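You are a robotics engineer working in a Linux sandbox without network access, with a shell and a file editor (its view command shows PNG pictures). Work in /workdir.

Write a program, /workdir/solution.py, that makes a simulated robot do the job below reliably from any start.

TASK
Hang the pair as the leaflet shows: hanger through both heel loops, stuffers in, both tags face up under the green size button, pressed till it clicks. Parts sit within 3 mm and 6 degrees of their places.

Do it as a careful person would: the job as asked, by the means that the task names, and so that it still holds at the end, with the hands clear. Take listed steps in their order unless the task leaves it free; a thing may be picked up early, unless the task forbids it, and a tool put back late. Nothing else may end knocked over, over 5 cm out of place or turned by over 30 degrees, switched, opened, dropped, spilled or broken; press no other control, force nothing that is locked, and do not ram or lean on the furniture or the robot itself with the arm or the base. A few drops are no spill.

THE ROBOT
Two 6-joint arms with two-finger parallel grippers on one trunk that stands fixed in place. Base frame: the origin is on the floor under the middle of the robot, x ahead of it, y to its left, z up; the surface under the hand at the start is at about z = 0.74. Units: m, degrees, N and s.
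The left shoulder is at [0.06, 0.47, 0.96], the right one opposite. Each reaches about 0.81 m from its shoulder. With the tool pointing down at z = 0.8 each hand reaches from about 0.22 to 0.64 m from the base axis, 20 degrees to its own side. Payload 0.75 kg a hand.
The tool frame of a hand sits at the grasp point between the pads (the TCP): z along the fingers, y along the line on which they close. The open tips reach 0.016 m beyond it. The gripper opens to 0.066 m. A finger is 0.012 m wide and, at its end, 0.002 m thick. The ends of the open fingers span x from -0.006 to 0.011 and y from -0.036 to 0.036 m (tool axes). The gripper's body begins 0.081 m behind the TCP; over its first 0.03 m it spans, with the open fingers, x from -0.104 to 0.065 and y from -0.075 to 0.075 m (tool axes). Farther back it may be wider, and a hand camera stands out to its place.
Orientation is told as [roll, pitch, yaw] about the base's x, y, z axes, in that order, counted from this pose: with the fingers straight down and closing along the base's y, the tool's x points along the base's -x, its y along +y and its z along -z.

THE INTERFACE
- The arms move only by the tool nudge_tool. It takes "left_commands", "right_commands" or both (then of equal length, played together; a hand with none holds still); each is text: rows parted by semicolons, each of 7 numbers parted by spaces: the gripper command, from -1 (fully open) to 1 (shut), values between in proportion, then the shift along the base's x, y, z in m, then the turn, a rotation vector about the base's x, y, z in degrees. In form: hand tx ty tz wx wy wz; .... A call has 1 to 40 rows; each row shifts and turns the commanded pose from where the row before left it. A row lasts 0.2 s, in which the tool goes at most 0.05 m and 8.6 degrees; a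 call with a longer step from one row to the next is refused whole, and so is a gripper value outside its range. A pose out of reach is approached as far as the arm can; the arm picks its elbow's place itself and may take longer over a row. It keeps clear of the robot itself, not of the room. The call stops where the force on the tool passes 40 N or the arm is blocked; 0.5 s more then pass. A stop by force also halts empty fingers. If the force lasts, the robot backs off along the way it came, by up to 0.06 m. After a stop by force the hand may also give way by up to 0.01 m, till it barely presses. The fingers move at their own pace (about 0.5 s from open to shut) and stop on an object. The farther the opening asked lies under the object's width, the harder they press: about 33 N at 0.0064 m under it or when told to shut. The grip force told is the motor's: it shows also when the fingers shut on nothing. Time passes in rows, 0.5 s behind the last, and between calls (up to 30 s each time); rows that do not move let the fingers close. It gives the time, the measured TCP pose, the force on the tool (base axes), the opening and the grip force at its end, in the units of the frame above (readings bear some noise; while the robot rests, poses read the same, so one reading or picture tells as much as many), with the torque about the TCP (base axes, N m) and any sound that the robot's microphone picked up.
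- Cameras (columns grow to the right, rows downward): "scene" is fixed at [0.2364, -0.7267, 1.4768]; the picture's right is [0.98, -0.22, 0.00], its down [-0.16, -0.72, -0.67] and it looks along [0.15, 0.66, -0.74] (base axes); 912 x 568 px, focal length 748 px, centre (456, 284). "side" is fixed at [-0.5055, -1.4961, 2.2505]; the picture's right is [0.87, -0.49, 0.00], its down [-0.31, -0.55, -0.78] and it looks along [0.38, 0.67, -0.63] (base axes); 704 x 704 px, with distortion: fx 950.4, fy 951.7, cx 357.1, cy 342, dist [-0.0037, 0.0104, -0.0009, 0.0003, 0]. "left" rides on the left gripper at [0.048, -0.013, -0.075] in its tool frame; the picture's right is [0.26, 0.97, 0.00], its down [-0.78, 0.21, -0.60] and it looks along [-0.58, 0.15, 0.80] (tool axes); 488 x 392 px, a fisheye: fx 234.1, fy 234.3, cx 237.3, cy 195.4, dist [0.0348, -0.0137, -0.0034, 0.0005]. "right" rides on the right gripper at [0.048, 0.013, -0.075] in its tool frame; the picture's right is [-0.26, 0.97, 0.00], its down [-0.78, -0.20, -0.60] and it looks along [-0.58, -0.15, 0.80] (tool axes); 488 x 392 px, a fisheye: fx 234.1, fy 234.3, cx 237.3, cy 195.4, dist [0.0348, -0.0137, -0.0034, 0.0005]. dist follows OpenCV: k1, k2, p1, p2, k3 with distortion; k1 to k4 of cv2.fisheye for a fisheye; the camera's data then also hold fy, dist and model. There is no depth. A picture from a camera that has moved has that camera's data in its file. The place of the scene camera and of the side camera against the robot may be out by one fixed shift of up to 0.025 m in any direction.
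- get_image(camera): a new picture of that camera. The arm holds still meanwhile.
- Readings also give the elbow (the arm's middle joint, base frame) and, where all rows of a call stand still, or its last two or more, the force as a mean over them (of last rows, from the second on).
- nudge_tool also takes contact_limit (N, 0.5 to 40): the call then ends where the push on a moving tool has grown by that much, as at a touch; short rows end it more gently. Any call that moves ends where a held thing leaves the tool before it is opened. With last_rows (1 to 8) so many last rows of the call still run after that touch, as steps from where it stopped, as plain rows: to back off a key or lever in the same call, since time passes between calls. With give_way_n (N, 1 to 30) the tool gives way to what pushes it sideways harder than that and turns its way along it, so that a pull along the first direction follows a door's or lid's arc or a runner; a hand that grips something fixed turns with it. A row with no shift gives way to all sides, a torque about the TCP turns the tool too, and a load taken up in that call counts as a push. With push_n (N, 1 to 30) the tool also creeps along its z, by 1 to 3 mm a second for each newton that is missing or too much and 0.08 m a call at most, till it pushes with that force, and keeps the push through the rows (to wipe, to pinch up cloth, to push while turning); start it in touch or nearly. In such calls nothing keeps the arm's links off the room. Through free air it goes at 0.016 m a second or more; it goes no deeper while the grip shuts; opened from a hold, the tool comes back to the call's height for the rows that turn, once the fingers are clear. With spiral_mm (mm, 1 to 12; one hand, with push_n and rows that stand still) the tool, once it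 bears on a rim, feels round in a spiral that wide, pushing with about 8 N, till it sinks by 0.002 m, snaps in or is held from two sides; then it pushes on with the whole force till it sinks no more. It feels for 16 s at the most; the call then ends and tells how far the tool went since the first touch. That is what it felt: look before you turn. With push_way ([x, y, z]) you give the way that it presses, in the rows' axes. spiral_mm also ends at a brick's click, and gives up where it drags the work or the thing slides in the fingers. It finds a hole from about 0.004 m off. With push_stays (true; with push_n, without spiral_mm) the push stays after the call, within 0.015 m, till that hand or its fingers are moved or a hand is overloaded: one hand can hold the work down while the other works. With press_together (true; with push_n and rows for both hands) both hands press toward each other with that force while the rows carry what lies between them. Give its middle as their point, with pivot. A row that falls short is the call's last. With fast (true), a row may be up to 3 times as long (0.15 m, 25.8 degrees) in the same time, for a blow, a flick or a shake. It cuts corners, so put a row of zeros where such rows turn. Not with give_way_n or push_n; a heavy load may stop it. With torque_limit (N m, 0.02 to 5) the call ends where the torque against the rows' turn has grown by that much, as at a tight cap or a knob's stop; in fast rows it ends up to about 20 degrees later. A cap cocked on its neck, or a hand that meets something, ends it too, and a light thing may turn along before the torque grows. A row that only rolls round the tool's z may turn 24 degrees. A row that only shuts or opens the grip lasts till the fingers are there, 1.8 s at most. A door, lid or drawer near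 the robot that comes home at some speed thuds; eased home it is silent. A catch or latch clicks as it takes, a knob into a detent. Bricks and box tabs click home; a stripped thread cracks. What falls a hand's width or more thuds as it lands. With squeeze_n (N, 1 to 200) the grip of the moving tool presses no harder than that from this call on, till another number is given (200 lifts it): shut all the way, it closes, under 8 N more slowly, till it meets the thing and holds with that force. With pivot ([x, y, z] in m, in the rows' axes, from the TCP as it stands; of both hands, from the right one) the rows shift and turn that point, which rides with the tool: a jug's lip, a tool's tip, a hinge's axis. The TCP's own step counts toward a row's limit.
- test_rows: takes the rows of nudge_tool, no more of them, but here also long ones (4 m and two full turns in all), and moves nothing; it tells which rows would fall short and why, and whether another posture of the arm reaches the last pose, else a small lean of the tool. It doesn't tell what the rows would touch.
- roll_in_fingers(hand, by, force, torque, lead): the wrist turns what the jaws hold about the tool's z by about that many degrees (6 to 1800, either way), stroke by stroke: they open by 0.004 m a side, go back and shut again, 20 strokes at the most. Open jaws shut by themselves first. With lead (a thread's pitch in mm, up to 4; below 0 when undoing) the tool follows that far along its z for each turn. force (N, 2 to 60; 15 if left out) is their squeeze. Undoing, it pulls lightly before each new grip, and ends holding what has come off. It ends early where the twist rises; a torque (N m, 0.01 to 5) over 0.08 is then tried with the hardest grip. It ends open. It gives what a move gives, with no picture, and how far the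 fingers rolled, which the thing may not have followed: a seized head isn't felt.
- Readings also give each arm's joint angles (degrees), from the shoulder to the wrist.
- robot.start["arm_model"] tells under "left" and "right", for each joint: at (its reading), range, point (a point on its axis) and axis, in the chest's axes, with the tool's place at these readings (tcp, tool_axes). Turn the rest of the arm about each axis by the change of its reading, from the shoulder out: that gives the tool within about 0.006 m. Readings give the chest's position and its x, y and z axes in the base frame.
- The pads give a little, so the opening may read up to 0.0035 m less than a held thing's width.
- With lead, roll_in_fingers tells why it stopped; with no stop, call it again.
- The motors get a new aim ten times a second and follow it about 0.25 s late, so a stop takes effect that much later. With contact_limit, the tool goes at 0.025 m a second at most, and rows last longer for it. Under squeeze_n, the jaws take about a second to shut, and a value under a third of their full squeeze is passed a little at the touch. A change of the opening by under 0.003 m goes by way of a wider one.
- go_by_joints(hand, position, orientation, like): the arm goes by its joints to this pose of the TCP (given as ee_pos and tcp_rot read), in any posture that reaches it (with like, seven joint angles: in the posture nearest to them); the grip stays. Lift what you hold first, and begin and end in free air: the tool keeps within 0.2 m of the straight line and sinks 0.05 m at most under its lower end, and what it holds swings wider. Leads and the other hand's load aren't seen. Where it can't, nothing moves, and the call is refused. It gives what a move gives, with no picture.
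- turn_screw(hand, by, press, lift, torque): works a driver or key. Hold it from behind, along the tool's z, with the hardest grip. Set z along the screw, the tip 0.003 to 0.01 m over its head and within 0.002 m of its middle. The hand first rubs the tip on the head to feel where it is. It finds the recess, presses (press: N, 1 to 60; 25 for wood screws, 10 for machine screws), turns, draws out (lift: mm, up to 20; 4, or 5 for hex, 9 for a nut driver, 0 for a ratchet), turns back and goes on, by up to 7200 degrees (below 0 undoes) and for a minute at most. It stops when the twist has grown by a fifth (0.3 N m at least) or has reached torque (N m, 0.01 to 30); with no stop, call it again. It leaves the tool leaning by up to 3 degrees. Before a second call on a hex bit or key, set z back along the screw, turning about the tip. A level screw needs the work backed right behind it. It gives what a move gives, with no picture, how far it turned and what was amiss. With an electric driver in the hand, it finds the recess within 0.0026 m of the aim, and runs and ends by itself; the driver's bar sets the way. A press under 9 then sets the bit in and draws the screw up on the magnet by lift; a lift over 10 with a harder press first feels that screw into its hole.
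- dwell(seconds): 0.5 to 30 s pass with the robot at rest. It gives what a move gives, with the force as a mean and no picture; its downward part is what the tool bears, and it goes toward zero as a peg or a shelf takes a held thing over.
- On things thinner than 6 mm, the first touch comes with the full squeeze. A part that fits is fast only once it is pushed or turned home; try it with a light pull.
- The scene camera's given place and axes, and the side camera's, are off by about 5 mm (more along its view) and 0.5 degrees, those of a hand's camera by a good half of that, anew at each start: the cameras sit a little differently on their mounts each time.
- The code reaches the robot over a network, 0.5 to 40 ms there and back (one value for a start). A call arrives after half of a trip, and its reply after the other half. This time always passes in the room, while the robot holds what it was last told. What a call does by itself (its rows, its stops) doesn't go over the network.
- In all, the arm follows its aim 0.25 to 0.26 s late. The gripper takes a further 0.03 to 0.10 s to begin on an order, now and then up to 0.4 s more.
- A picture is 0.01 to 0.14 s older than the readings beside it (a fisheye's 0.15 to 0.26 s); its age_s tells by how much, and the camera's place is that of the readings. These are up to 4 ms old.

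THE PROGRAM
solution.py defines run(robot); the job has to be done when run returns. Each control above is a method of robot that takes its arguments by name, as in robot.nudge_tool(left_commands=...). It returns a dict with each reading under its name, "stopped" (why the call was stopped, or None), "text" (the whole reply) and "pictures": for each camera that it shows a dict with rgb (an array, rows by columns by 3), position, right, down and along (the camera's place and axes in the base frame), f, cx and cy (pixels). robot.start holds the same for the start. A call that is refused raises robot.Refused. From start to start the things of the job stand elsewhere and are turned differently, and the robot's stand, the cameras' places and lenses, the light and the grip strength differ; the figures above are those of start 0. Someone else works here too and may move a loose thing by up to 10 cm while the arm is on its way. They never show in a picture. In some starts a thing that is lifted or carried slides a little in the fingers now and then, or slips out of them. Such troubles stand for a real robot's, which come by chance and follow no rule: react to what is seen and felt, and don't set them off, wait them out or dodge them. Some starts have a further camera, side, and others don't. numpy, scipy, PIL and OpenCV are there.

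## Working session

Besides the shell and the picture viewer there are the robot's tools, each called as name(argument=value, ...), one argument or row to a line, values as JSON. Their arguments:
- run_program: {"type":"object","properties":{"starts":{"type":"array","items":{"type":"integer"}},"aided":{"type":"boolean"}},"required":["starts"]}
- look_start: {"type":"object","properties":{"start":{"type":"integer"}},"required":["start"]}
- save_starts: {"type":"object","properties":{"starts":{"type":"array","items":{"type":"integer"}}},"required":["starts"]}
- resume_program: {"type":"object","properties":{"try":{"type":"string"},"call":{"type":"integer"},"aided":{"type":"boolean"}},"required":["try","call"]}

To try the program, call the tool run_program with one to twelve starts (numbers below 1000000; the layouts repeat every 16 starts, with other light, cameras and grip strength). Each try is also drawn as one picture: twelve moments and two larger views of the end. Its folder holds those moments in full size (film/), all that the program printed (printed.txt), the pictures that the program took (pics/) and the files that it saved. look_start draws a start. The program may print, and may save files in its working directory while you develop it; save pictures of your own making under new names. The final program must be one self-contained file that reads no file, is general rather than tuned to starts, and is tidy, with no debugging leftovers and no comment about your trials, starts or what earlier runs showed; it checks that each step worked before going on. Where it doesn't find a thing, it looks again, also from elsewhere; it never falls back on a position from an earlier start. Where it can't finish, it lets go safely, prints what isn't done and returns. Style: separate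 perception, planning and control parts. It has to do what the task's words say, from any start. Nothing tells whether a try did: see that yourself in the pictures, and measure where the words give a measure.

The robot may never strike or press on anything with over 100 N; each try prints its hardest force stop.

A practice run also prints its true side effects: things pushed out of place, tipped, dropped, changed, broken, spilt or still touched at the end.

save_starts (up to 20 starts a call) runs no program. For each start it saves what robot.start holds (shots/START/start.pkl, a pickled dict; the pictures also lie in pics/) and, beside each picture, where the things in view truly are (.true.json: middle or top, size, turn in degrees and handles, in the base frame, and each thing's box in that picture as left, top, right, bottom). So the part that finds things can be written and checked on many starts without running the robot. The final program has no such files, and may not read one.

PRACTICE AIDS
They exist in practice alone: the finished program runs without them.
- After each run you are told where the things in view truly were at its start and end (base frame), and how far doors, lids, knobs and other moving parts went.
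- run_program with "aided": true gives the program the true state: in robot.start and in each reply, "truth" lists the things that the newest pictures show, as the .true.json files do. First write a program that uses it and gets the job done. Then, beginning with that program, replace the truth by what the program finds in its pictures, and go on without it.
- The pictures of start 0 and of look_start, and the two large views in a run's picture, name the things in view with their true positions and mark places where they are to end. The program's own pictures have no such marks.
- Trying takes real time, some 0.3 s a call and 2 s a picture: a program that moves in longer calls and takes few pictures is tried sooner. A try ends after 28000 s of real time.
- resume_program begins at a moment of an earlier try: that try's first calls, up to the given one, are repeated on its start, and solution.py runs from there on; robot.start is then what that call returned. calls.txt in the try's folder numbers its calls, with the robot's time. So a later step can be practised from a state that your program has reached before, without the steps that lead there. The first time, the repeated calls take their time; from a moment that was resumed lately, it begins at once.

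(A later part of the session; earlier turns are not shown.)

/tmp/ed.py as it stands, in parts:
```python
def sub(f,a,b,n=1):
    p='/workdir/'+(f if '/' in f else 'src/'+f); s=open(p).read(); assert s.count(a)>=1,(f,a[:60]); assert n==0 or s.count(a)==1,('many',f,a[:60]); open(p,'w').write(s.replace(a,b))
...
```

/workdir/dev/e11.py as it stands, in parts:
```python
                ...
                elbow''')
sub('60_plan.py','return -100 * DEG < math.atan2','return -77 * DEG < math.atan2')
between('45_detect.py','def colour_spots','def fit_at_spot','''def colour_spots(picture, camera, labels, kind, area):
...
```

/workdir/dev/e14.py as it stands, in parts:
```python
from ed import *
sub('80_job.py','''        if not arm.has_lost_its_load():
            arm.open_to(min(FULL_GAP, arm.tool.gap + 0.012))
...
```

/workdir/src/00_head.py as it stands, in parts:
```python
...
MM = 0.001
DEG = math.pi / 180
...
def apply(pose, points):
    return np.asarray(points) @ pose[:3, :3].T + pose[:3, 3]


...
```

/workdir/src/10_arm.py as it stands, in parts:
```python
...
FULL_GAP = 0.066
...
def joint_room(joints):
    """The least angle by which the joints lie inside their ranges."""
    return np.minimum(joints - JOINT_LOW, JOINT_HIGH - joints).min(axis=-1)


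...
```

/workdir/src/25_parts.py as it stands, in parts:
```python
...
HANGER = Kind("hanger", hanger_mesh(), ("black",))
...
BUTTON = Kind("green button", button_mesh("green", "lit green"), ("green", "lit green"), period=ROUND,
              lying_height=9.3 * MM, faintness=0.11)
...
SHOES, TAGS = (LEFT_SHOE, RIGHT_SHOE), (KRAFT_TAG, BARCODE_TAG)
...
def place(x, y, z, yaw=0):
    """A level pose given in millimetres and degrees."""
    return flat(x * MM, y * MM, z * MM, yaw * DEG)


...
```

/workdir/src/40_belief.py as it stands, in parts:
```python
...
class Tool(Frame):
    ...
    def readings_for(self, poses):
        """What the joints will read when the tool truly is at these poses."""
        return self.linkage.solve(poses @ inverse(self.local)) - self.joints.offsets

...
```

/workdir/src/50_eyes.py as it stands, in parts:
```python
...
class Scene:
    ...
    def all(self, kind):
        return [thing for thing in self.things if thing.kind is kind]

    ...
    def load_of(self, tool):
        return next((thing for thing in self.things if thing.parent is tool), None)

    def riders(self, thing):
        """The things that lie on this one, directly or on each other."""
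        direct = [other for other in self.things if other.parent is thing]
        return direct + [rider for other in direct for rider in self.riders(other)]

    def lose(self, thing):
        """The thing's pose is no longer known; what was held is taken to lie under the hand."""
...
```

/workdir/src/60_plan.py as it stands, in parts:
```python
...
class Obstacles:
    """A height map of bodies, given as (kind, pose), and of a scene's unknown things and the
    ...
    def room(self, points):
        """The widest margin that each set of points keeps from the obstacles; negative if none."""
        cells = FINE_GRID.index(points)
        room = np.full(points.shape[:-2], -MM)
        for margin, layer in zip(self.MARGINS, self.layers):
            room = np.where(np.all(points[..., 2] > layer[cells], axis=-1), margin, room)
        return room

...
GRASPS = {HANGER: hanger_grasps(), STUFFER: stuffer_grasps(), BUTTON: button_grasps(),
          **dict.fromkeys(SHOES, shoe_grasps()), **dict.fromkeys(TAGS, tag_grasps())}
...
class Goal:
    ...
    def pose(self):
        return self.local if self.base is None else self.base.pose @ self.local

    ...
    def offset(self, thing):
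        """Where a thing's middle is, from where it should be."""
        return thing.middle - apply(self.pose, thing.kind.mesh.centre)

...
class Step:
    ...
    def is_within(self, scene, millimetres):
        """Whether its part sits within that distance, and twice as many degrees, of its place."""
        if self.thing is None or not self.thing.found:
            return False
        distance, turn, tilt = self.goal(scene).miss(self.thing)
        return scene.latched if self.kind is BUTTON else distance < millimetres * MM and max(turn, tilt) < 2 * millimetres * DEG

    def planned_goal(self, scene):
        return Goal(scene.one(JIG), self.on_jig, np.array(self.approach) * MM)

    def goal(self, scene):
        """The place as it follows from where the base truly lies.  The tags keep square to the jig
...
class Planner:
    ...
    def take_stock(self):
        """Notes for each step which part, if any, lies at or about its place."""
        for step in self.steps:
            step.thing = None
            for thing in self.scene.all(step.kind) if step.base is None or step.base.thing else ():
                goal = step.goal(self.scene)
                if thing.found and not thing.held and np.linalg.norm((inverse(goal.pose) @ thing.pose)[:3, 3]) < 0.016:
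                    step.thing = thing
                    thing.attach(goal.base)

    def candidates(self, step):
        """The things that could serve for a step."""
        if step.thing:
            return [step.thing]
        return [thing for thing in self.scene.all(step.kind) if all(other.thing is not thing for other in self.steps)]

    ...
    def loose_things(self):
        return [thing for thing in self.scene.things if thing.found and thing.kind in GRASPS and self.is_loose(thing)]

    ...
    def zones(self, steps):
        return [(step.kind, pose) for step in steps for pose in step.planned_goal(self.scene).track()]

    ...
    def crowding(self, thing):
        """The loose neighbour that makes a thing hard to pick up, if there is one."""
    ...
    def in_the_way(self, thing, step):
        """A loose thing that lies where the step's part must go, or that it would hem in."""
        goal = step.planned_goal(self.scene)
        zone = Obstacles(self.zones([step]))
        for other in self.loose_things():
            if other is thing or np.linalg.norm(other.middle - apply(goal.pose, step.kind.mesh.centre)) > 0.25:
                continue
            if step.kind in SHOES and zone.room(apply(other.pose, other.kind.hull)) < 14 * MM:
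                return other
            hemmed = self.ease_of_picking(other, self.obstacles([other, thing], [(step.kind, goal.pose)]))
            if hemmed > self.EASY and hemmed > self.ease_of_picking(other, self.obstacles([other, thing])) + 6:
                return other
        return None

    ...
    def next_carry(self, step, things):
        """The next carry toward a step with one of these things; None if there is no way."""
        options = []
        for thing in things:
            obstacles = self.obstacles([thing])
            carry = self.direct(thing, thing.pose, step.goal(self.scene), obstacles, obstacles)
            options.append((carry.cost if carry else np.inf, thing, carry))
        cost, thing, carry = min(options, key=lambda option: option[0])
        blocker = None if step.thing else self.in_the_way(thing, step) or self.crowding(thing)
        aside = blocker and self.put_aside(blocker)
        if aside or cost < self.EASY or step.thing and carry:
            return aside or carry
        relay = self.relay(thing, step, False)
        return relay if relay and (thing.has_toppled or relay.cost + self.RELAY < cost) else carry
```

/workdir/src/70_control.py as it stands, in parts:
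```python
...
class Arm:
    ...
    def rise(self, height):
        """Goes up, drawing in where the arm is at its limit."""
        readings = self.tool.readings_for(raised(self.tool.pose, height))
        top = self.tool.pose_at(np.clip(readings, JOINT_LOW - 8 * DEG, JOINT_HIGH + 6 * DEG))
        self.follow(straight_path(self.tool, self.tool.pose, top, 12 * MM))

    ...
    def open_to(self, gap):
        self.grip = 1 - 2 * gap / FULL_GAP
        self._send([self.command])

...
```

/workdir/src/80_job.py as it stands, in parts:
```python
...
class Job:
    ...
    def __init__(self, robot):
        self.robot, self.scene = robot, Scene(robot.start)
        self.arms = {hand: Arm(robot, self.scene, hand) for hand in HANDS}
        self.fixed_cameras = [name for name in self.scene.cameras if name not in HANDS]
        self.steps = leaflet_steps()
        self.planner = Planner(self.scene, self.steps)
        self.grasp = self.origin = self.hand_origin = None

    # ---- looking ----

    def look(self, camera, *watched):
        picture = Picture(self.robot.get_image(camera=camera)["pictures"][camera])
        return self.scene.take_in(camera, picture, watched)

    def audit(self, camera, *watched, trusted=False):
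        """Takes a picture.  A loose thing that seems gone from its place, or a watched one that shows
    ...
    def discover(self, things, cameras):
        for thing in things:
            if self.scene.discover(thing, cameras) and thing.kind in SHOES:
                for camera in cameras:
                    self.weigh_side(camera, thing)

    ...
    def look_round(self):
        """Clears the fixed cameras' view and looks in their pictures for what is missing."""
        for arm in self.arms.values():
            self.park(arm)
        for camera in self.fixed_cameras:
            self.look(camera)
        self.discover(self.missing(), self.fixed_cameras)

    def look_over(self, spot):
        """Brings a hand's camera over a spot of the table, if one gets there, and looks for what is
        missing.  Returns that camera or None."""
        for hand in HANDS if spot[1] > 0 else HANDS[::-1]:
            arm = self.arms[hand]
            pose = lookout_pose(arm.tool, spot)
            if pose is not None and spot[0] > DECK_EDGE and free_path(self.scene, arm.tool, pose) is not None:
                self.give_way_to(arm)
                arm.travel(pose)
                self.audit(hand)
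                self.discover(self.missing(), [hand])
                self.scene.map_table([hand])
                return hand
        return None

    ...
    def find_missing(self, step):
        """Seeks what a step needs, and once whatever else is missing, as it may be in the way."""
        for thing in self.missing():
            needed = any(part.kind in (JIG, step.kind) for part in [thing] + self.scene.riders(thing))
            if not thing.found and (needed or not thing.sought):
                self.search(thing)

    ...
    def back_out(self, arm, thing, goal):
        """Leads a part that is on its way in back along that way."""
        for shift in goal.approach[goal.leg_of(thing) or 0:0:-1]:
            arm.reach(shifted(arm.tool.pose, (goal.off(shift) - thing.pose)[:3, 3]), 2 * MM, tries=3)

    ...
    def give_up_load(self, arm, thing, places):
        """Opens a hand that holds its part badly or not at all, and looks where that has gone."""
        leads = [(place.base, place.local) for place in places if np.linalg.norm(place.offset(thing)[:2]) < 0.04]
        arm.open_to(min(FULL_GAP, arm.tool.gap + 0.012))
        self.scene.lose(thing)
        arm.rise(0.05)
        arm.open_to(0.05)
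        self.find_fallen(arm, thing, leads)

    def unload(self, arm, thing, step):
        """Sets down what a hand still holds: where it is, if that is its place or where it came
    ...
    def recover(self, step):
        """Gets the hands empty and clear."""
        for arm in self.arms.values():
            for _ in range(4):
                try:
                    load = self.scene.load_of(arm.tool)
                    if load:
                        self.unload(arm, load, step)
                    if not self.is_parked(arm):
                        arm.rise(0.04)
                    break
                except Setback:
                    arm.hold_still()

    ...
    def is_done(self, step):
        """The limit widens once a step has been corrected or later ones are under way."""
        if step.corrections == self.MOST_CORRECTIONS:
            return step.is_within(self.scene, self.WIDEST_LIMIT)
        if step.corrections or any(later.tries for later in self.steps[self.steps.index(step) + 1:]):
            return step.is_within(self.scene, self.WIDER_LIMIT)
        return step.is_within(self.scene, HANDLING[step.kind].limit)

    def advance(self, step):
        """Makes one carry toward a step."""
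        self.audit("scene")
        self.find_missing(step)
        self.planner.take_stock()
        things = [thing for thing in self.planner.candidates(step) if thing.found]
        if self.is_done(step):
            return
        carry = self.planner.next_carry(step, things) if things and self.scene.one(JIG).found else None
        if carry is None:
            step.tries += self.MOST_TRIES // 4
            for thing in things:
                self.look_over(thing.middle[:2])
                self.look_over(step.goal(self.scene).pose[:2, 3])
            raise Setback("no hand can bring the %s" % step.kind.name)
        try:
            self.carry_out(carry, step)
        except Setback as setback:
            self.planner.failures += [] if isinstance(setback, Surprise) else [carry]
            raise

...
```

```bash
cd /workdir && cat src/70_control.py; cat dev/debug.py; cat dev/build.py
```

```text
# ======================================================================================
# Control: the arms
# ======================================================================================

class Setback(Exception):
    """A move did not turn out as planned; the job looks again and tries anew."""


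class Surprise(Setback):
    """Things do not lie as the plan took them to."""


class Slip(Setback):
    """A held part is no longer where it should be in the fingers."""


@dataclass
class Focus:
    """What counts in a move: a spot in the tool frame, and turns as they show this far from it."""
    spot: np.ndarray
    size: float = 36 * MM

    def weights(self, pose):
        """Turns a twist of the tool at this pose into the errors that count; height counts less."""
        return np.r_[1, 1, 0.55, [self.size] * 3][:, None] * lever(pose[:3, :3] @ self.spot)


ON_FINGERTIPS = Focus(FINGERTIP)


class Arm:
    """Moves one arm.  Its joints sag and stick: each follows only while its command leads it by
    more than a dead band, whose edges are modelled and then trimmed by the readings.  At rest
    the command lies in the middle of the band, where the joint does not creep."""

    GIVE = np.array([0.35, 0.165, 0.12, 0.6, 0.6, 0.6]) * DEG
    STICKING = np.array([0.13, 0.55, 0.36, 0.08, 0.12, 0.08]) * DEG
    STICKING_BY_LOAD = np.array([0, 0.07, 0, 0, 0, 0]) * DEG
    LEARNING = np.array([0.15, 0.45, 0.3, 0.15, 0.15, 0.15])
    SCATTER = np.array([0.03, 0.1, 0.15, 0.03, 0.03, 0.03]) * DEG
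    WIGGLE = np.array([0, 0.7, 0, 0, 0, 0]) * DEG
    OUT_OF_STEP = 0.6 * DEG

    def __init__(self, robot, scene, hand):
        self.robot, self.scene, self.hand, self.tool = robot, scene, hand, scene.tools[hand]
        self.command, self.trim = self.readings.copy(), np.zeros((2, 6))
        self.posture = list(robot.start[hand + "_joint angles"])
        self.grip, self.held_gap = -1.0, 0.0

    @property
    def readings(self):
        return self.tool.joints.readings

    def _command_for(self, readings, way):
        """At the edge of the band for joints that move this way, in its middle for those that rest."""
        torques = self.tool.linkage.weight_torques(readings)
        sticking = self.STICKING + self.STICKING_BY_LOAD * np.abs(torques)
        low, high = self.trim + (-sticking, sticking)
        return readings - self.GIVE * torques + (high + low) / 2 + way * (high - low) / 2

    def _call(self, control, **arguments):
        """Makes a call and takes in its readings.  Returns what went wrong, or None."""
        try:
            reply = control(**arguments)
        except self.robot.Refused as refusal:
            return str(refusal)
        self.scene.listen(reply["text"])
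        self.posture = list(reply[self.hand + "_joint angles"])
        for hand, tool in self.scene.tools.items():
            tool.read(read_pose(reply, hand))
            tool.gap = reply[hand + "_finger_gap"]
        return reply["stopped"]

    def hold_still(self):
        """Commands the present pose outright, as the robot changes its command at stops and limits."""
        command = self._command_for(self.readings, 0)
        pose = self.tool.linkage.forward(command)
        angles = Rotation.from_matrix(pose[:3, :3] @ TOOL_DOWN).as_euler("xyz", degrees=True)
        if not self._call(self.robot.go_by_joints, hand=self.hand, position=pose[:3, 3].tolist(),
                          orientation=angles.tolist(), like=self.posture):
            self.command = command

    def _send(self, commands, **options):
        """Sends joint commands as rows of tool motion."""
        rows, pose = [], self.tool.linkage.forward(self.command)
        for command in commands:
            twist = twist_between(pose, self.tool.linkage.forward(command))
            pose = twisted(pose, twist)
            parts = max(1, math.ceil(max(np.linalg.norm(twist[:3]) / 0.048, np.linalg.norm(twist[3:]) / (8.4 * DEG))))
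            numbers = np.r_[self.grip, twist[:3] / parts, twist[3:] / parts / DEG]
            rows += [" ".join("%.6f" % number for number in numbers)] * parts
        self.command = commands[-1]
        for first in range(0, len(rows), 40):
            text = "; ".join(rows[first:first + 40])
            trouble = self._call(self.robot.nudge_tool, **{self.hand + "_commands": text}, **options)
            if trouble:
                self.command = self.readings
                self.hold_still()
                raise Setback("the %s arm was stopped: %s" % (self.hand, trouble))

    def follow(self, path, learn=True):
        """Leads the joints along a path of readings.  Learning is for moves in free air."""
        aim, way, commands = self.readings, np.zeros(6), []
        for target in path:
            step = target - aim
            moves = np.abs(step) > np.where(step * way > 0, 0, 0.02 * DEG)
            way = np.where(moves, np.sign(step), way)
            if not commands and len(path) > 1:
                commands.append(self._command_for(aim, 0.8 * way))
            aim = np.where(moves, target, aim)
            commands.append(self._command_for(aim, way))
        # The robot passes over very small steps; a wiggle within the shoulder's band makes it take them.
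        pause = [commands[-1]] * (len(path) == 1) + [commands[-1] - self.WIGGLE * (way[1] == 0)]
        self._send(commands + pause + [self._command_for(aim, 0)])
        if learn:
            error = aim - self.readings
            share = np.where([way < 0, way > 0], 1, np.where(self.STICKING > 0.3 * DEG, 0.3 * np.abs(way), 1))
            self.trim += self.LEARNING * share * np.clip(error, -self.OUT_OF_STEP, self.OUT_OF_STEP)
            self.trim = np.clip(self.trim, -1.2 * DEG, 1.2 * DEG)
            if np.abs(error).max() > self.OUT_OF_STEP or len(path) > 12:
                self.hold_still()

    def _fine_step(self, target, focus):
        """The joint step that best reaches the target.  The shoulder and the elbow move
        inexactly, so they stay put where the others can do without them."""
        jacobian = focus.weights(self.tool.pose) @ self.tool.linkage.jacobian(self.readings)
        error = jacobian @ (target - self.readings)
        doubt = (self.SCATTER * np.linalg.norm(jacobian, axis=0)) ** 2
        options = []
        for shoulder, elbow in itertools.product((0, 1), repeat=2):
            free = np.array([1, shoulder, elbow, 1, 1, 1])
            step = np.linalg.lstsq(jacobian * free, error, rcond=1e-9)[0] * free
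            options.append((np.sum((error - jacobian @ step) ** 2) + doubt @ free, step))
        return min(options, key=lambda option: option[0])[1]

    def distance_to(self, pose, focus=ON_FINGERTIPS):
        return np.linalg.norm(focus.weights(self.tool.pose) @ twist_between(self.tool.pose, pose))

    def reach(self, pose, tolerance, focus=ON_FINGERTIPS, tries=6, learn=True):
        """Goes straight to a pose and works off what the soft joints leave.  Returns False if
        something holds the hand back."""
        if joint_room(self.tool.readings_for(pose)) < -9 * DEG:
            raise Setback("a pose is out of the %s arm's reach" % self.hand)
        distance, stalls = self.distance_to(pose, focus), 0
        for _ in range(tries):
            if distance < tolerance or stalls == 2:
                break
            if distance > 5 * MM:
                self.follow(straight_path(self.tool, self.tool.pose, pose, 8 * MM), learn)
            else:
                self.follow([self.readings + self._fine_step(self.tool.readings_for(pose), focus)], learn)
            before, distance = distance, self.distance_to(pose, focus)
            stalls = stalls + 1 if distance > max(3 * MM, 0.5 * before) else 0
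        return stalls < 2

    def travel(self, pose):
        """Goes to a pose over whatever is in between."""
        path = free_path(self.scene, self.tool, pose)
        if path is None:
            raise Setback("the %s hand has no free path" % self.hand)
        self.follow(path)

    def rise(self, height):
        """Goes up, drawing in where the arm is at its limit."""
        readings = self.tool.readings_for(raised(self.tool.pose, height))
        top = self.tool.pose_at(np.clip(readings, JOINT_LOW - 8 * DEG, JOINT_HIGH + 6 * DEG))
        self.follow(straight_path(self.tool, self.tool.pose, top, 12 * MM))

    def push_down(self, force):
        """Bears down on the fingertips with about that force, without pushing sideways."""
        wrench = np.r_[-force * UP, np.cross(self.tool.pose[:3, :3] @ FINGERTIP, -force * UP)]
        bend = self.GIVE * (self.tool.linkage.jacobian(self.readings).T @ wrench)
        goal = self._command_for(self.readings, np.clip(bend / (0.3 * DEG), -1, 1)) + bend
        self._send([(self.command + goal) / 2, goal])

    def open_to(self, gap):
        self.grip = 1 - 2 * gap / FULL_GAP
        self._send([self.command])

    def shut(self, force):
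        self.grip = 1.0
        self._send([self.command] * 2, squeeze_n=force)

    def has_lost_its_load(self):
        return self.tool.gap < self.held_gap - max(2.5 * MM, 0.2 * self.held_gap)




# ---------------- development hooks (not part of the final file) ----------------
import pickle as _pk, time as _tm, traceback as _tb, sys as _sys
np.set_printoptions(suppress=True, linewidth=200, precision=2)
_ONLY = None
_DROP = []
_RNG = np.random.default_rng(int(re.findall(r"\d+", os.getcwd() + "0")[-1]))
_LOG = open('log.txt', 'w') if __name__ != 'sol' else None
_ST = {'clock': 0.0, 'pic': 0, 'call': 0, 'truth': None}
_KINDS = {k.name: k for k in [v for v in list(globals().values()) if isinstance(v, Kind)] + OTHER_BUTTONS}
def _log(*a):
    print('%6.1f' % _ST['clock'], *a, file=_LOG, flush=True)
class _Proxy:
    def __init__(s, r): s.r = r; s.start = r.start; s.Refused = r.Refused
    def nudge_tool(s, **k):
        drop = _ST.pop('drop', None)
        if drop:
            key = drop + '_commands'; rows = k[key].split('; '); n = _RNG.integers(2, max(3, len(rows) - 4)); g = max(-1, 1 - 2 * (_ST['last'][drop + '_finger_gap'] + 0.008) / FULL_GAP)
            k[key] = '; '.join(rows[:n] + ['%.3f ' % g + r.split(' ', 1)[1] for r in rows[n:n + 3]])
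            rep = dict(s.r.nudge_tool(**k)); rep['stopped'] = 'TESTDROP row %d of %d at %s' % (n, len(rows), rep[drop + '_ee_pos'])
        else: rep = s.r.nudge_tool(**k)
        _ST['x'] = 0; _ST['clock'] = rep['clock']; _ST['call'] += 1; _ST['last'] = rep
        extra = [l[:160] for l in rep['text'].split('\n') if l and not l.startswith(('left', 'right', 'clock', 'chest', 'taken', 'stops so far', 'stopped in'))]
        if extra or rep['stopped']: _log('   TEXT', rep['stopped'], extra)
        return rep
    def go_by_joints(s, **k):
        _ST['call'] += 1
        try: rep = s.r.go_by_joints(**k)
        except s.Refused as e: _log('   GOREFUSED', str(e)[:150]); raise
        _ST['clock'] = rep['clock']; _ST['last'] = rep
        if rep['stopped']: _log('   GOSTOP', rep['stopped'])
        return rep
    def get_image(s, **k):
        rep = s.r.get_image(**k); _ST['pic'] += 1; _ST['call'] += 1; _ST['data'] = rep['pictures'][k['camera']]; _ST['truth'] = rep.get('truth'); return rep
def _state(sc):
    fr = sc.belief.frames
    return dict(cov=np.float32(sc.belief.covariance) if False else sc.belief.covariance.copy(), frames=[dict(local=f.local, parent=fr.index(f.parent) if f.parent is not None else None,
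        **{k: getattr(f, k) for k in ('readings', 'offsets', 'gap', 'found', 'leftness', 'finger_fits', 'finger_looks', 'may_be_reversed') if hasattr(f, k)}, kind=f.kind.name if hasattr(f, 'kind') else None) for f in fr],
        bare=np.packbits(sc.table.bare), strange=[(e, np.packbits(c)) for e, c in sc.table.strange], cams=list(sc.cameras))
def _wrap(cls, name):
    def deco(fn):
        old = getattr(cls, name)
        setattr(cls, name, lambda s, *a, **k: fn(old, s, *a, **k))
    return deco
_CEN = {'light blue trainer': 82.3, 'studded hanger': -25.7, 'kraft tag': -19.9, 'barcode tag': -19.9}
if _LOG:
    os.makedirs('st', exist_ok=True)
    @_wrap(Job, 'look')
    def _(old, s, camera, *watched):
        before = _state(s.scene); t0 = _tm.process_time(); out = old(s, camera, *watched); d = dict(_ST['data'])
        d['rgb'] = cv2.imencode('.png', d['rgb'])[1]
        _pk.dump(dict(before=before, after=_state(s.scene), camera=camera, data=d, truth=_ST['truth'], watched=[s.scene.things.index(t) for t in watched]), open('st/%03d.pkl' % _ST['pic'], 'wb'))
        _log('  pic', _ST['pic'], 'call', _ST['call'], camera, '%.1fs' % (_tm.process_time() - t0), ' '.join('%s%s:%.2f/%d/%.0f%s' % ('*' * (t in watched), t.name[:3], x.fit.merit, x.fit.count, x.fit.surprise, '' if x.good else '!!' if x.refuted else '!') for t, x in out.items() if x.fit.count or t in watched))
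        for t in watched:
            if t.kind is HANGER and not t.held and t.parent: _log('     hanger', t.local[:3, 3] / MM, '%.1f' % (yaw_of(t.local) / DEG))
            if t.held:
                g = s.__dict__.get('_grasp'); e = twist_between(inverse(g.pose), t.local); tip = FINGERTIP - t.local[:3, 3]
                _log('     in hand', (e[:3] + np.cross(e[3:], tip)) / MM, e[3:] / DEG, 'gap %.1f' % (t.parent.gap / MM))
        return out
    @_wrap(Arm, 'follow')
    def _(old, s, path, learn=True):
        q0 = s.readings; load = s.scene.load_of(s.tool)
        if load and len(path) > 9 and load.name.split()[-1] in _DROP and _RNG.random() < 0.6: _DROP.remove(load.name.split()[-1]); _ST['drop'] = s.hand
        try: old(s, path, learn)
        finally:
            e = twist_between(s.tool.pose_at(path[-1]), s.tool.pose); m = twist_between(s.tool.pose_at(q0), s.tool.pose_at(path[-1]))
            _log('    mv', s.hand[0], 'n%d %.1fmm' % (len(path), np.linalg.norm(m[:3]) / MM), 'err', np.round(e[:3] / MM, 1), np.round(e[3:] / DEG, 1), 'dq', np.clip((path[-1] - q0) / DEG, -9, 9), 'qe', (s.readings - path[-1]) / DEG, 'trim', s.trim[:, 1:3].ravel() / DEG, 'el %.0f' % (s.readings[2] / DEG), 'F', _ST['last'][s.hand + '_contact_force'])
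    @_wrap(Arm, 'push_down')
    def _(old, s, f):
        p = s.tool.pose; old(s, f); e = twist_between(p, s.tool.pose); _log('    push', f, e[:3] / MM, e[3:] / DEG, _ST['last'][s.hand + '_contact_force'])
    @_wrap(Arm, 'shut')
    def _(old, s, f):
        old(s, f); _log('  shut', f, 'gap %.1f' % (s.tool.gap / MM), _ST['last'][s.hand + '_gripper_force'])
    @_wrap(Job, 'steer')
    def _(old, s, arm, aim, *a):
        try: old(s, arm, aim, *a)
        finally: e = twist_between(aim(), arm.tool.pose); _log('   steered', e[:3] / MM, e[3:] / DEG)
    @_wrap(Job, 'carry_out')
    def _(old, s, c, step):
        T = c.grasp.pose; s._grasp = c.grasp
        msg = 'CARRY %s %s %s tip %s lean %.0f%s roll %.0f cost %.1f from %s %.0f to %s %.0f call %d' % (c.thing.name, c.tool.hand, 'final' if c.goal.base else 'aside', np.round(apply(T, FINGERTIP) / MM), math.degrees(math.acos(min(1, -T[2, 2]))), 'c' if T[2, 0] < -1e-3 else 'b', math.degrees(math.asin(T[2, 1])), c.cost, np.round(c.thing.pose[:3, 3] / MM), yaw_of(c.thing.pose) / DEG, np.round(c.goal.pose[:3, 3] / MM), yaw_of(c.goal.pose) / DEG, _ST['call'])
        _log(msg)
        old(s, c, step)
        m = c.goal.miss(c.thing); _log('PLACED', c.thing.name, '%.1f mm %.1f %.1f deg' % (m[0] / MM, m[1] / DEG, m[2] / DEG), (inverse(c.goal.pose) @ c.thing.pose)[:3, 3] / MM)
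    @_wrap(Scene, 'discover')
    def _(old, s, thing, cams):
        r = old(s, thing, cams); _log('  discover', thing.name, cams, r, np.round(thing.pose[:3, 3] / MM), '%.0f' % (yaw_of(thing.pose) / DEG), 'tilt %.0f' % (tilt_of(thing.pose) / DEG)); return r
    @_wrap(Job, 'bring')
    def _(old, s, arm, thing, goal, check):
        try: old(s, arm, thing, goal, check)
        except Setback as e: _log('  BRINGFAIL', e); raise
        m = goal.miss(thing); _log('  brought', thing.name, '%.1f mm %.1f %.1f deg' % (m[0] / MM, m[1] / DEG, m[2] / DEG), (inverse(goal.pose) @ thing.pose)[:3, 3] / MM, 'el %.0f' % (arm.readings[2] / DEG))
    @_wrap(Job, 'square_up')
    def _(old, s, arm, h):
        old(s, arm, h); _log('  SQUARED %.1f' % (yaw_of(inverse(s.scene.one(JIG).pose) @ h.pose) / DEG))
    @_wrap(Job, 'advance')
    def _(old, s, step):
        try: old(s, step)
        except Setback as e: _log('SETBACK', step.kind.name, ':', e); raise
    @_wrap(Job, 'unload')
    def _(old, s, arm, thing, step):
        _log('UNLOAD', thing.name)
        try: old(s, arm, thing, step)
        except Setback as e: _log('UNLOADFAIL', e); raise
    @_wrap(Scene, 'weigh_ends')
    def _(old, s, cam, t):
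        r = old(s, cam, t); _log('  ENDS', t.name, r); return r
    @_wrap(Scene, 'refind_load')
    def _(old, s, tool, m):
        r = old(s, tool, m); _log('  REFIND', r); return r
    if _ONLY:
        _ls = leaflet_steps
        leaflet_steps = lambda: [x for i, x in enumerate(_ls()) if i in _ONLY]
    _run = run
    def run(robot):
        try: _run(_Proxy(robot))
        except Exception: _log('EXC', _tb.format_exc()); print(_tb.format_exc()[-300:])
        _log('END cpu %.0f pics %d calls %d' % (_tm.process_time(), _ST['pic'], _ST['call']))
import glob,sys
s=''.join(open(f).read() for f in sorted(glob.glob('/workdir/src/*.py')))
if 'final' not in sys.argv: s+=open('/workdir/dev/debug.py').read()
for a in sys.argv[1:]:
    if a.startswith('only='): s=s.replace('_ONLY = None','_ONLY = [%s]'%a[5:])
    if a.startswith('drop='): s=s.replace('_DROP = []','_DROP = %r'%a[5:].split(','))
open('/workdir/solution.py','w').write(s); compile(s,'solution.py','exec'); print(len(s.split('\n')),'lines')
```

```bash
cd /workdir && cat dev/dl.sh; grep -E "CARRY|SETBACK|UNLOAD|BRINGFAIL|PLACED|discover|TESTDROP|END" runs/031_start45/log.txt | cut -c1-170 | sed -n 10,90p
```

```text
#!/bin/bash
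# dl.sh RUN : from first drop on, condensed
grep -E "TESTDROP|SETBACK|PLACED|CARRY|EXC|UNLOAD|discover|END" /workdir/runs/$1/log.txt | grep -v "^   0.0" | grep -v "BRINGFAIL" | sed "s/\[\]//; s/'//g; s/  */ /g; s/ call [0-9]*//; s/ roll 0//" | awk -v t0=${2:-0} '$1>=t0' | cut -c1-${W:-150} | head -${N:-30}
  22.1 CARRY hanger left final tip [-28.   0.   9.] lean 35c roll 0 cost 4.3 from [419. 243. 762.] -19 to [426. -98. 810.] 0 call 9
  68.1 PLACED hanger 1.0 mm 0.0 0.3 deg [ 0.65 -0.63 -0.4 ]
  68.1 CARRY left shoe right final tip [56.  0. 48.] lean 30c roll -5 cost 9.7 from [ 567. -158.  740.] 110 to [447. -56. 740.] 0 call 44
 141.6    TEXT TESTDROP row 28 of 33 at [0.4963, -0.0217, 0.8976] ['heard: thud']
 142.3   BRINGFAIL the right arm was stopped: TESTDROP row 28 of 33 at [0.4963, -0.0217, 0.8976]
 144.8 SETBACK left shoe : the left shoe has slipped
 144.8 UNLOAD left shoe
 150.0   discover left shoe ['right', 'scene', 'side'] True [442. -34. 742.] 1 tilt 0
 154.3 CARRY left shoe right final tip [56.  0. 48.] lean 25b roll -5 cost 4.8 from [442. -34. 742.] 1 to [445. -57. 740.] 0 call 79
 210.0 PLACED left shoe 0.2 mm 0.1 0.5 deg [ 0.44 -0.01 -0.59]
 210.0 CARRY hanger right final tip [-28.   0.   8.] lean 20c roll 0 cost 1.5 from [ 435. -111.  810.] -1 to [ 427. -100.  810.] 0 call 118
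 224.3   discover hanger ['right', 'scene', 'side'] True [ 487. -139.  738.] 120 tilt 2
 224.3 SETBACK hanger : the hand's camera does not make out the hanger
 238.6 CARRY hanger right final tip [-28.   0.   7.] lean 5b roll 0 cost 0.9 from [ 487. -139.  738.] 120 to [ 426. -100.  810.] 0 call 129
 311.0 SETBACK hanger : the hanger does not go home
 311.0 UNLOAD hanger
 339.6 CARRY hanger right final tip [-28.   0.   8.] lean 10b roll 0 cost 1.9 from [ 535. -220.  740.] 180 to [ 426. -100.  810.] -0 call 198
 417.6 SETBACK hanger : the hanger does not go home
 417.6 UNLOAD hanger
 441.3   discover hanger ['right', 'scene', 'side'] True [ 535. -227.  738.] -163 tilt 0
 444.9 CARRY hanger right final tip [-28.   0.   8.] lean 10b roll 0 cost 2.2 from [ 535. -227.  738.] -163 to [ 427. -100.  810.] -0 call 274
 525.4 SETBACK hanger : the hanger does not go home
 525.4 UNLOAD hanger
 549.2 CARRY hanger right final tip [-28.   0.   7.] lean 0b roll 0 cost 1.7 from [ 535. -215.  740.] 134 to [ 427. -100.  810.] -0 call 360
 642.1 SETBACK hanger : the hanger does not go home
 642.1 UNLOAD hanger
 669.2 CARRY hanger right final tip [-28.   0.   8.] lean 10b roll 0 cost 3.0 from [ 535. -215.  739.] -180 to [ 427. -100.  810.] 0 call 454
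 730.1   BRINGFAIL the right hand does not get to its place
 733.8 SETBACK hanger : the hanger does not go home
 733.8 UNLOAD hanger
 736.5 UNLOADFAIL a pose is out of the right arm's reach
 737.2 UNLOAD hanger
 738.1 UNLOADFAIL a pose is out of the right arm's reach
 738.8 UNLOAD hanger
 739.7 UNLOADFAIL a pose is out of the right arm's reach
 740.5 UNLOAD hanger
 741.4 UNLOADFAIL a pose is out of the right arm's reach
 742.1 CARRY hanger right final tip [-28.   0.   7.] lean 5b roll 0 cost 0.5 from [ 425. -101.  824.] 0 to [ 427. -100.  810.] 0 call 515
 764.8 SETBACK hanger : the hanger has moved
 764.8 UNLOAD hanger
 770.8   discover hanger ['right', 'scene', 'side'] True [ 424. -102.  819.] 2 tilt 9
 774.0 CARRY hanger right final tip [-28.   0.   7.] lean 5b roll 0 cost 0.6 from [ 424. -102.  819.] 2 to [ 427. -100.  810.] -0 call 528
 824.5 SETBACK hanger : the hanger does not go home
 824.5 UNLOAD hanger
 828.4   discover hanger ['right', 'scene', 'side'] True [427. -99. 814.] 1 tilt 11
 832.9 CARRY hanger right final tip [-28.   0.   7.] lean 5c roll 0 cost 0.7 from [427. -99. 814.] 1 to [ 427. -100.  810.] -0 call 583
 886.4   BRINGFAIL a pose is out of the right arm's reach
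 887.6 SETBACK hanger : the hanger does not go home
 887.6 UNLOAD hanger
 907.7 CARRY hanger right final tip [-28.   0.   8.] lean 10c roll 0 cost 1.6 from [ 511. -180.  740.] -90 to [ 427. -100.  810.] -0 call 649
1004.9   discover hanger ['right', 'scene', 'side'] True [ 427. -100.  813.] -1 tilt 11
1004.9 PLACED hanger 3.9 mm 0.7 10.7 deg [-0.29  0.05  3.55]
1004.9 CARRY hanger right final tip [-28.   0.   8.] lean 10c roll 0 cost 0.7 from [ 427. -100.  813.] -1 to [ 427. -100.  810.] -0 call 739
1090.9 SETBACK hanger : the hanger does not go home
1090.9 UNLOAD hanger
1097.1 CARRY hanger right final tip [-28.   0.   8.] lean 15b roll 0 cost 0.9 from [430. -98. 815.] 1 to [ 427. -100.  810.] -0 call 806
1183.1 SETBACK hanger : the hanger does not go home
1183.1 UNLOAD hanger
1187.0   discover hanger ['right', 'scene', 'side'] True [ 427. -100.  813.] -3 tilt 8
1191.1 CARRY left shoe right final tip [56.  0. 48.] lean 21b roll -5 cost 5.4 from [447. -36. 741.] 8 to [445. -57. 740.] -0 call 887
1267.7 PLACED left shoe 1.5 mm 0.3 0.9 deg [ 1.39  1.04 -0.82]
1267.7 CARRY right shoe right final tip [64.  0. 48.] lean 10b roll 0 cost 0.7 from [ 310. -301.  740.] -3 to [ 445. -142.  740.] -0 call 952
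1333.5 PLACED right shoe 1.0 mm 0.8 0.9 deg [ 0.31 -1.54 -0.69]
1333.5 CARRY stuffer right final tip [ 0.  0. 52.] lean 25c roll 0 cost 2.2 from [ 381. -472.  740.] 92 to [493. -57. 764.] -179 call 999
1359.9    TEXT TESTDROP row 3 of 32 at [0.3859, -0.4664, 0.911] []
1360.7   BRINGFAIL the right arm was stopped: TESTDROP row 3 of 32 at [0.3859, -0.4664, 0.911]
1363.8 SETBACK stuffer : the stuffer has slipped
1363.8 UNLOAD stuffer
1368.6   discover stuffer ['right', 'scene', 'side'] True [ 380. -471.  739.] 89 tilt 2
1371.6 CARRY stuffer right final tip [ 0.  0. 52.] lean 20b roll 0 cost 2.3 from [ 380. -471.  739.] 90 to [493. -57. 764.] 1 call 1024
1392.2    TEXT TESTDROP row 17 of 40 at [0.4275, -0.45, 0.9334] ['heard: thud']
1393.0   BRINGFAIL the right arm was stopped: TESTDROP row 17 of 40 at [0.4275, -0.45, 0.9334]
1395.9 SETBACK stuffer : the stuffer has slipped
1395.9 UNLOAD stuffer
1400.9   discover stuffer ['right', 'scene', 'side'] True [ 439. -448.  755.] 82 tilt 90
1404.3 CARRY stuffer right final tip [ 0.  0. 52.] lean 41b roll 8 cost 8.2 from [ 588. -326.  740.] 99 to [493. -57. 764.] 1 call 1048
1484.2 PLACED stuffer 1.8 mm 0.1 1.2 deg [ 1.36 -0.46  0.29]
1484.2 CARRY stuffer right aside tip [ 0.  0. 52.] lean 55c roll 0 cost 7.0 from [ 439. -447.  755.] 82 to [ 460. -460.  740.] 45 call 1084
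1497.2   ENDS stuffer False
1523.6 PLACED stuffer 0.3 mm 0.2 0.2 deg [ 0.22 -0.11 -0.27]
1523.6 CARRY stuffer right final tip [ 0.  0. 52.] lean 15c roll 0 cost 0.9 from [ 460. -460.  740.] 45 to [ 492. -144.  764.] 1 call 1110
```

```bash
cd /workdir && cp -r src bak/src_0305 && cat dev/ed.py && cd dev && python - <<'EOF'
from ed import *
sub('70_control.py', '''        if joint_room(self.tool.readings_for(pose)) < -9 * DEG:
''', '''        if joint_room(self.tool.readings_for(pose)) < min(-9 * DEG, joint_room(self.readings) - 3 * DEG):
''')
sub('60_plan.py', '''        """Notes for each step which part, if any, lies at or about its place."""
        for step in self.steps:
            step.thing = None
            for thing in self.scene.all(step.kind) if step.base is None or step.base.thing else ():
''', '''        """Notes for each step which part, if any, lies at or about its place.  A shoe counts only
        while the hanger sits on its pins."""
        for step in self.steps:
            step.thing = None
            is_ready = step.base.thing if step.base else step.kind is HANGER or self.steps[0].is_within(self.scene, 4)
            for thing in self.scene.all(step.kind) if is_ready else ():
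''')
sub('60_plan.py', '''        zone = Obstacles(self.zones([step]))
        for other in self.loose_things():
            if other is thing or np.linalg.norm(other.middle - apply(goal.pose, step.kind.mesh.centre)) > 0.25:
                continue
            if step.kind in SHOES and zone.room(apply(other.pose, other.kind.hull)) < 14 * MM:
                return other
''', '''        zone, margin = Obstacles(self.zones([step])), (14 if step.kind in SHOES else 4) * MM
        for other in self.loose_things():
            if other in [thing] + self.scene.riders(thing) or np.linalg.norm(goal.offset(other)) > 0.3:
                continue
            points = apply(other.pose, other.kind.hull)
            if zone.room(points[points[:, 2] > goal.pose[2, 3] - 0.01]) < margin:
                return other
''')
sub('60_plan.py', '''        blocker = None if step.thing else self.in_the_way(thing, step) or self.crowding(thing)
''', '''        blocker = self.in_the_way(thing, step) or not step.thing and self.crowding(thing)
''')
sub('80_job.py', '''        self.grasp = self.origin = self.hand_origin = None
''', '''        self.grasp = self.origin = self.hand_origin = None
        self.has_dropped = False
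''')
sub('80_job.py', '''    def look_over(self, spot):
''', '''    def inspect(self):
        """Looks whether a part that fell has struck others, and finds those anew."""
        self.has_dropped = False
        self.look_round()
        parts = [thing for thing in self.scene.things if thing.found and thing.kind in GRASPS]
        looks = [self.look(camera, *parts) for camera in self.fixed_cameras]
        self.discover([part for part in parts if any(sightings[part].refuted for sightings in looks)
                       and not any(sightings[part].good for sightings in looks)], self.fixed_cameras)

    def look_over(self, spot):
''')
sub('80_job.py', '''        step.thing = None
        if thing.kind is BUTTON:
''', '''        step.thing = None
        for other in self.steps:
            if other.kind is thing.kind and goal.base is None:
                self.back_out(arm, thing, other.planned_goal(self.scene))
        if thing.kind is BUTTON:
''')
sub('80_job.py', '''        arm.open_to(min(FULL_GAP, arm.tool.gap + 0.012))
        self.scene.lose(thing)
        arm.rise(0.05)
''', '''        arm.open_to(min(FULL_GAP, arm.tool.gap + 0.012))
        self.scene.lose(thing)
        self.has_dropped = True
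        arm.rise(0.05)
''')
sub('80_job.py', '''            for _ in range(4):
                try:
                    load = self.scene.load_of(arm.tool)
                    if load:
                        self.unload(arm, load, step)
''', '''            for tries_left in (4, 3, 2, 1):
                try:
                    load = self.scene.load_of(arm.tool)
                    if load and tries_left > 1:
                        self.unload(arm, load, step)
                    elif load:
                        self.give_up_load(arm, load, [step.goal(self.scene)])
''')
sub('80_job.py', '''        self.audit("scene")
        self.find_missing(step)
        self.planner.take_stock()
        things = [thing for thing in self.planner.candidates(step) if thing.found]
        if self.is_done(step):
            return
''', '''        if self.has_dropped:
            self.inspect()
        self.audit("scene")
        self.find_missing(step)
        if step is not self.next_step():
            return
        things = [thing for thing in self.planner.candidates(step) if thing.found]
''')
sub('80_job.py', '''    def advance(self, step):
''', '''    def next_step(self):
        self.planner.take_stock()
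        return next((step for step in self.steps if not self.is_done(step)), None)

    def advance(self, step):
''')
sub('80_job.py', '''            self.planner.take_stock()
            step = next((step for step in self.steps if not self.is_done(step)), None)
            if step is None or''', '''            step = self.next_step()
            if step is None or''')
EOF
```

```text
def sub(f,a,b,n=1):
    p='/workdir/'+(f if '/' in f else 'src/'+f); s=open(p).read(); assert s.count(a)>=1,(f,a[:60]); assert n==0 or s.count(a)==1,('many',f,a[:60]); open(p,'w').write(s.replace(a,b))
def between(f,a,b,new):
    p='/workdir/'+(f if '/' in f else 'src/'+f); s=open(p).read(); assert s.count(a)==1,(f,a,s.count(a)); i=s.index(a); j=s.index(b,i+1) if b else len(s); open(p,'w').write(s[:i]+new+s[j:])
```

```bash
cd /workdir && cat src/40_belief.py
```

```text
# ======================================================================================
# Perception: one Gaussian estimate of arms, cameras and things
# ======================================================================================

def sigmas(shift, turn):
    """Six standard deviations from millimetres and degrees, each one number or three."""
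    return np.r_[np.broadcast_to(shift, 3) * MM, np.broadcast_to(turn, 3) * DEG]


def carry(pose):
    """Maps the twist of a frame, in its own axes, to that of a frame fixed to it at this pose."""
    return np.kron(np.eye(2), pose[:3, :3].T) @ lever(pose[:3, 3])


def spread_about(pivot, sigma):
    """The covariance of a frame's twist, from deviations about a pivot pose given in that frame."""
    matrix = carry(inverse(pivot))
    return matrix @ np.diag(np.square(sigma)) @ matrix.T


class Belief:
    """An error-state Kalman filter over frames; each frame owns six of its slots."""

    def __init__(self):
        self.frames = []
        self.covariance = np.zeros((0, 0))

    def add(self, item, sigma):
        size = len(self.covariance)
        self.covariance = np.pad(self.covariance, (0, 6))
        self.covariance[size:, size:] = np.diag(np.square(sigma))
        self.frames.append(item)
        return slice(size, size + 6)

    def spread(self, rows):
        return rows @ self.covariance @ rows.T

    def observe(self, rows, information, pull, noise):
        """Takes in evidence on the twist rows @ error, which is itself off by the noise."""
        cross = self.covariance @ rows.T
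        gain = cross @ np.linalg.inv(np.eye(len(rows)) + information @ (rows @ cross + noise))
        self.covariance = self.covariance - gain @ information @ cross.T
        self.covariance = (self.covariance + self.covariance.T) / 2
        error = gain @ pull
        for item in self.frames:
            item.correct(error[item.slots])

    def fade(self, slots, keep, sigma):
        """Scales what is known of some slots by keep and adds fresh noise."""
        keep = np.broadcast_to(keep, 6)
        self.covariance[slots] *= keep[:, None]
        self.covariance[:, slots] *= keep
        self.covariance[slots, slots] += np.diag(np.square(sigma))


class Frame:
    """A pose relative to a parent (None for the room), with its error in its own axes."""

    def __init__(self, belief, local, sigma, parent=None):
        self.belief, self.local, self.parent = belief, local, parent
        self.slots = belief.add(self, sigma)

    @property
    def pose(self):
        return self.local if self.parent is None else self.parent.pose @ self.local

    def correct(self, error):
        self.local = self.local @ frame(error[:3], rot(error[3:]))

    def rows(self):
        """The frame's twist for each slot of the belief."""
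        rows = np.zeros((6, len(self.belief.covariance)))
        rows[:, self.slots] = np.eye(6)
        return rows if self.parent is None else rows + carry(self.local) @ self.parent.rows()

    def rows_from(self, other):
        """The same for its twist against another frame."""
        if other is None:
            return self.rows()
        return self.rows() - carry(inverse(other.pose) @ self.pose) @ other.rows()

    def loosen(self, spread):
        self.belief.covariance[self.slots, self.slots] += spread

    def reset(self, local, sigma, parent=None):
        self.local, self.parent = local, parent
        self.belief.fade(self.slots, 0.0, sigma)

    def attach(self, parent):
        """From now on the frame moves with this parent."""
        change = np.eye(len(self.belief.covariance))
        change[self.slots] = self.rows_from(parent)
        self.belief.covariance = self.belief.spread(change)
        self.local = self.pose if parent is None else inverse(parent.pose) @ self.pose
        self.parent = parent


class Joints(Frame):
    """The tool's pose by the joint readings and the estimated offsets of the joints."""

    def __init__(self, belief, linkage, readings):
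        super().__init__(belief, None, np.array([1.0, 1.2, 1.5, 3.0, 3.0, 3.0]) * DEG)
        self.linkage, self.readings, self.offsets = linkage, readings, np.zeros(6)

    @property
    def pose(self):
        return self.linkage.forward(self.readings + self.offsets)

    def correct(self, error):
        self.offsets = self.offsets + error

    def rows(self):
        rows = np.zeros((6, len(self.belief.covariance)))
        rows[:, self.slots] = (np.kron(np.eye(2), self.pose[:3, :3].T)
                               @ self.linkage.jacobian(self.readings + self.offsets))
        return rows


class Tool(Frame):
    """A hand's true pose: that of its joints, and a small error that changes with the posture."""

    SIGMA = sigmas(1.6, 0.45)

    def __init__(self, belief, hand, reply):
        self.hand, self.linkage = hand, Linkage(hand)
        self.joints = Joints(belief, self.linkage, self.linkage.solve(read_pose(reply, hand)))
        super().__init__(belief, np.eye(4), self.SIGMA, self.joints)
        self.gap = reply[hand + "_finger_gap"]
        self.camera = Frame(belief, camera_mount(hand), sigmas(3.0, 0.25), self)
        self.finger_looks = self.finger_fits = 0

    def read(self, pose):
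        """Takes a new reading of the tool's pose."""
        readings = self.linkage.solve(pose)
        keep = math.exp(-np.linalg.norm(readings - self.joints.readings) / (60 * DEG))
        self.joints.readings = readings
        self.local = frame(keep * self.local[:3, 3], rot(keep * rotvec(self.local[:3, :3])))
        self.belief.fade(self.slots, keep, self.SIGMA * math.sqrt(1 - keep * keep))

    def readings_for(self, poses):
        """What the joints will read when the tool truly is at these poses."""
        return self.linkage.solve(poses @ inverse(self.local)) - self.joints.offsets

    def pose_at(self, readings):
        return self.linkage.forward(readings + self.joints.offsets) @ self.local

    def fingers(self, meshes):
        """The fingers as bodies in the tool frame."""
        return [(mesh, frame((0, side * self.gap / 2, 0))) for mesh, side in zip(meshes, (-1, 1))]


class Thing(Frame):
    """A part in the room.  It is `found` while the pictures bear its pose out; once lost, it is
    first looked for at its `leads`, each a parent and a pose on it, and then `sought` all over."""

    def __init__(self, belief, kind):
        super().__init__(belief, np.eye(4), np.zeros(6))
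        self.kind, self.found, self.leftness = kind, False, 0.0
        self.leads, self.sought, self.may_be_reversed = [], False, False

    @property
    def name(self):
        return self.kind.name

    @property
    def held(self):
        return isinstance(self.parent, Tool)

    @property
    def has_toppled(self):
        return tilt_of(self.pose) > 55 * DEG

    @property
    def middle(self):
        return apply(self.pose, self.kind.mesh.centre)

    def leeway(self):
        """The covariance of what may happen to it between two looks: a slide or a push."""
        if self.held:
            return spread_about(inverse(self.local) @ frame(FINGERTIP), sigmas((3, 0.8, 3), (2, 5, 2)))
        return self.level_spread(sigmas((5, 5, 0.5), (0.8, 0.8, 6)))

    def level_spread(self, sigma):
        """The covariance of deviations that are told about its middle in the room's axes."""
        return spread_about(frame(self.kind.mesh.centre, self.pose[:3, :3].T), sigma)

    def jolted(self):
        """Leads for a thing that may have been jolted: in its place, higher up, or tipped some way."""
        middle = frame(self.kind.mesh.centre)
        tips = [middle @ frame((0, 0, 0), rot(18 * DEG * np.array(axis))) @ inverse(middle)
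                for axis in ((0, 0, 0), (1, 0, 0), (-1, 0, 0), (0, 1, 0), (0, -1, 0))]
        return [(self.parent, self.local)] + [(self.parent, raised(self.local @ tip, 8 * MM)) for tip in tips]

    def settle(self, parent, stance):
        """The thing has been let go, and lies on its parent as high and as tilted as the stance."""
        self.attach(parent)
        self.local = settled(self.local, stance @ flat(0, 0, 0, yaw_of(inverse(stance) @ self.local)))
        rocking = 1.5 if self.kind is STUFFER else 0.5
        self.loosen(self.level_spread(sigmas((0.7, 0.7, 0.3), (rocking, rocking, 1))))
```

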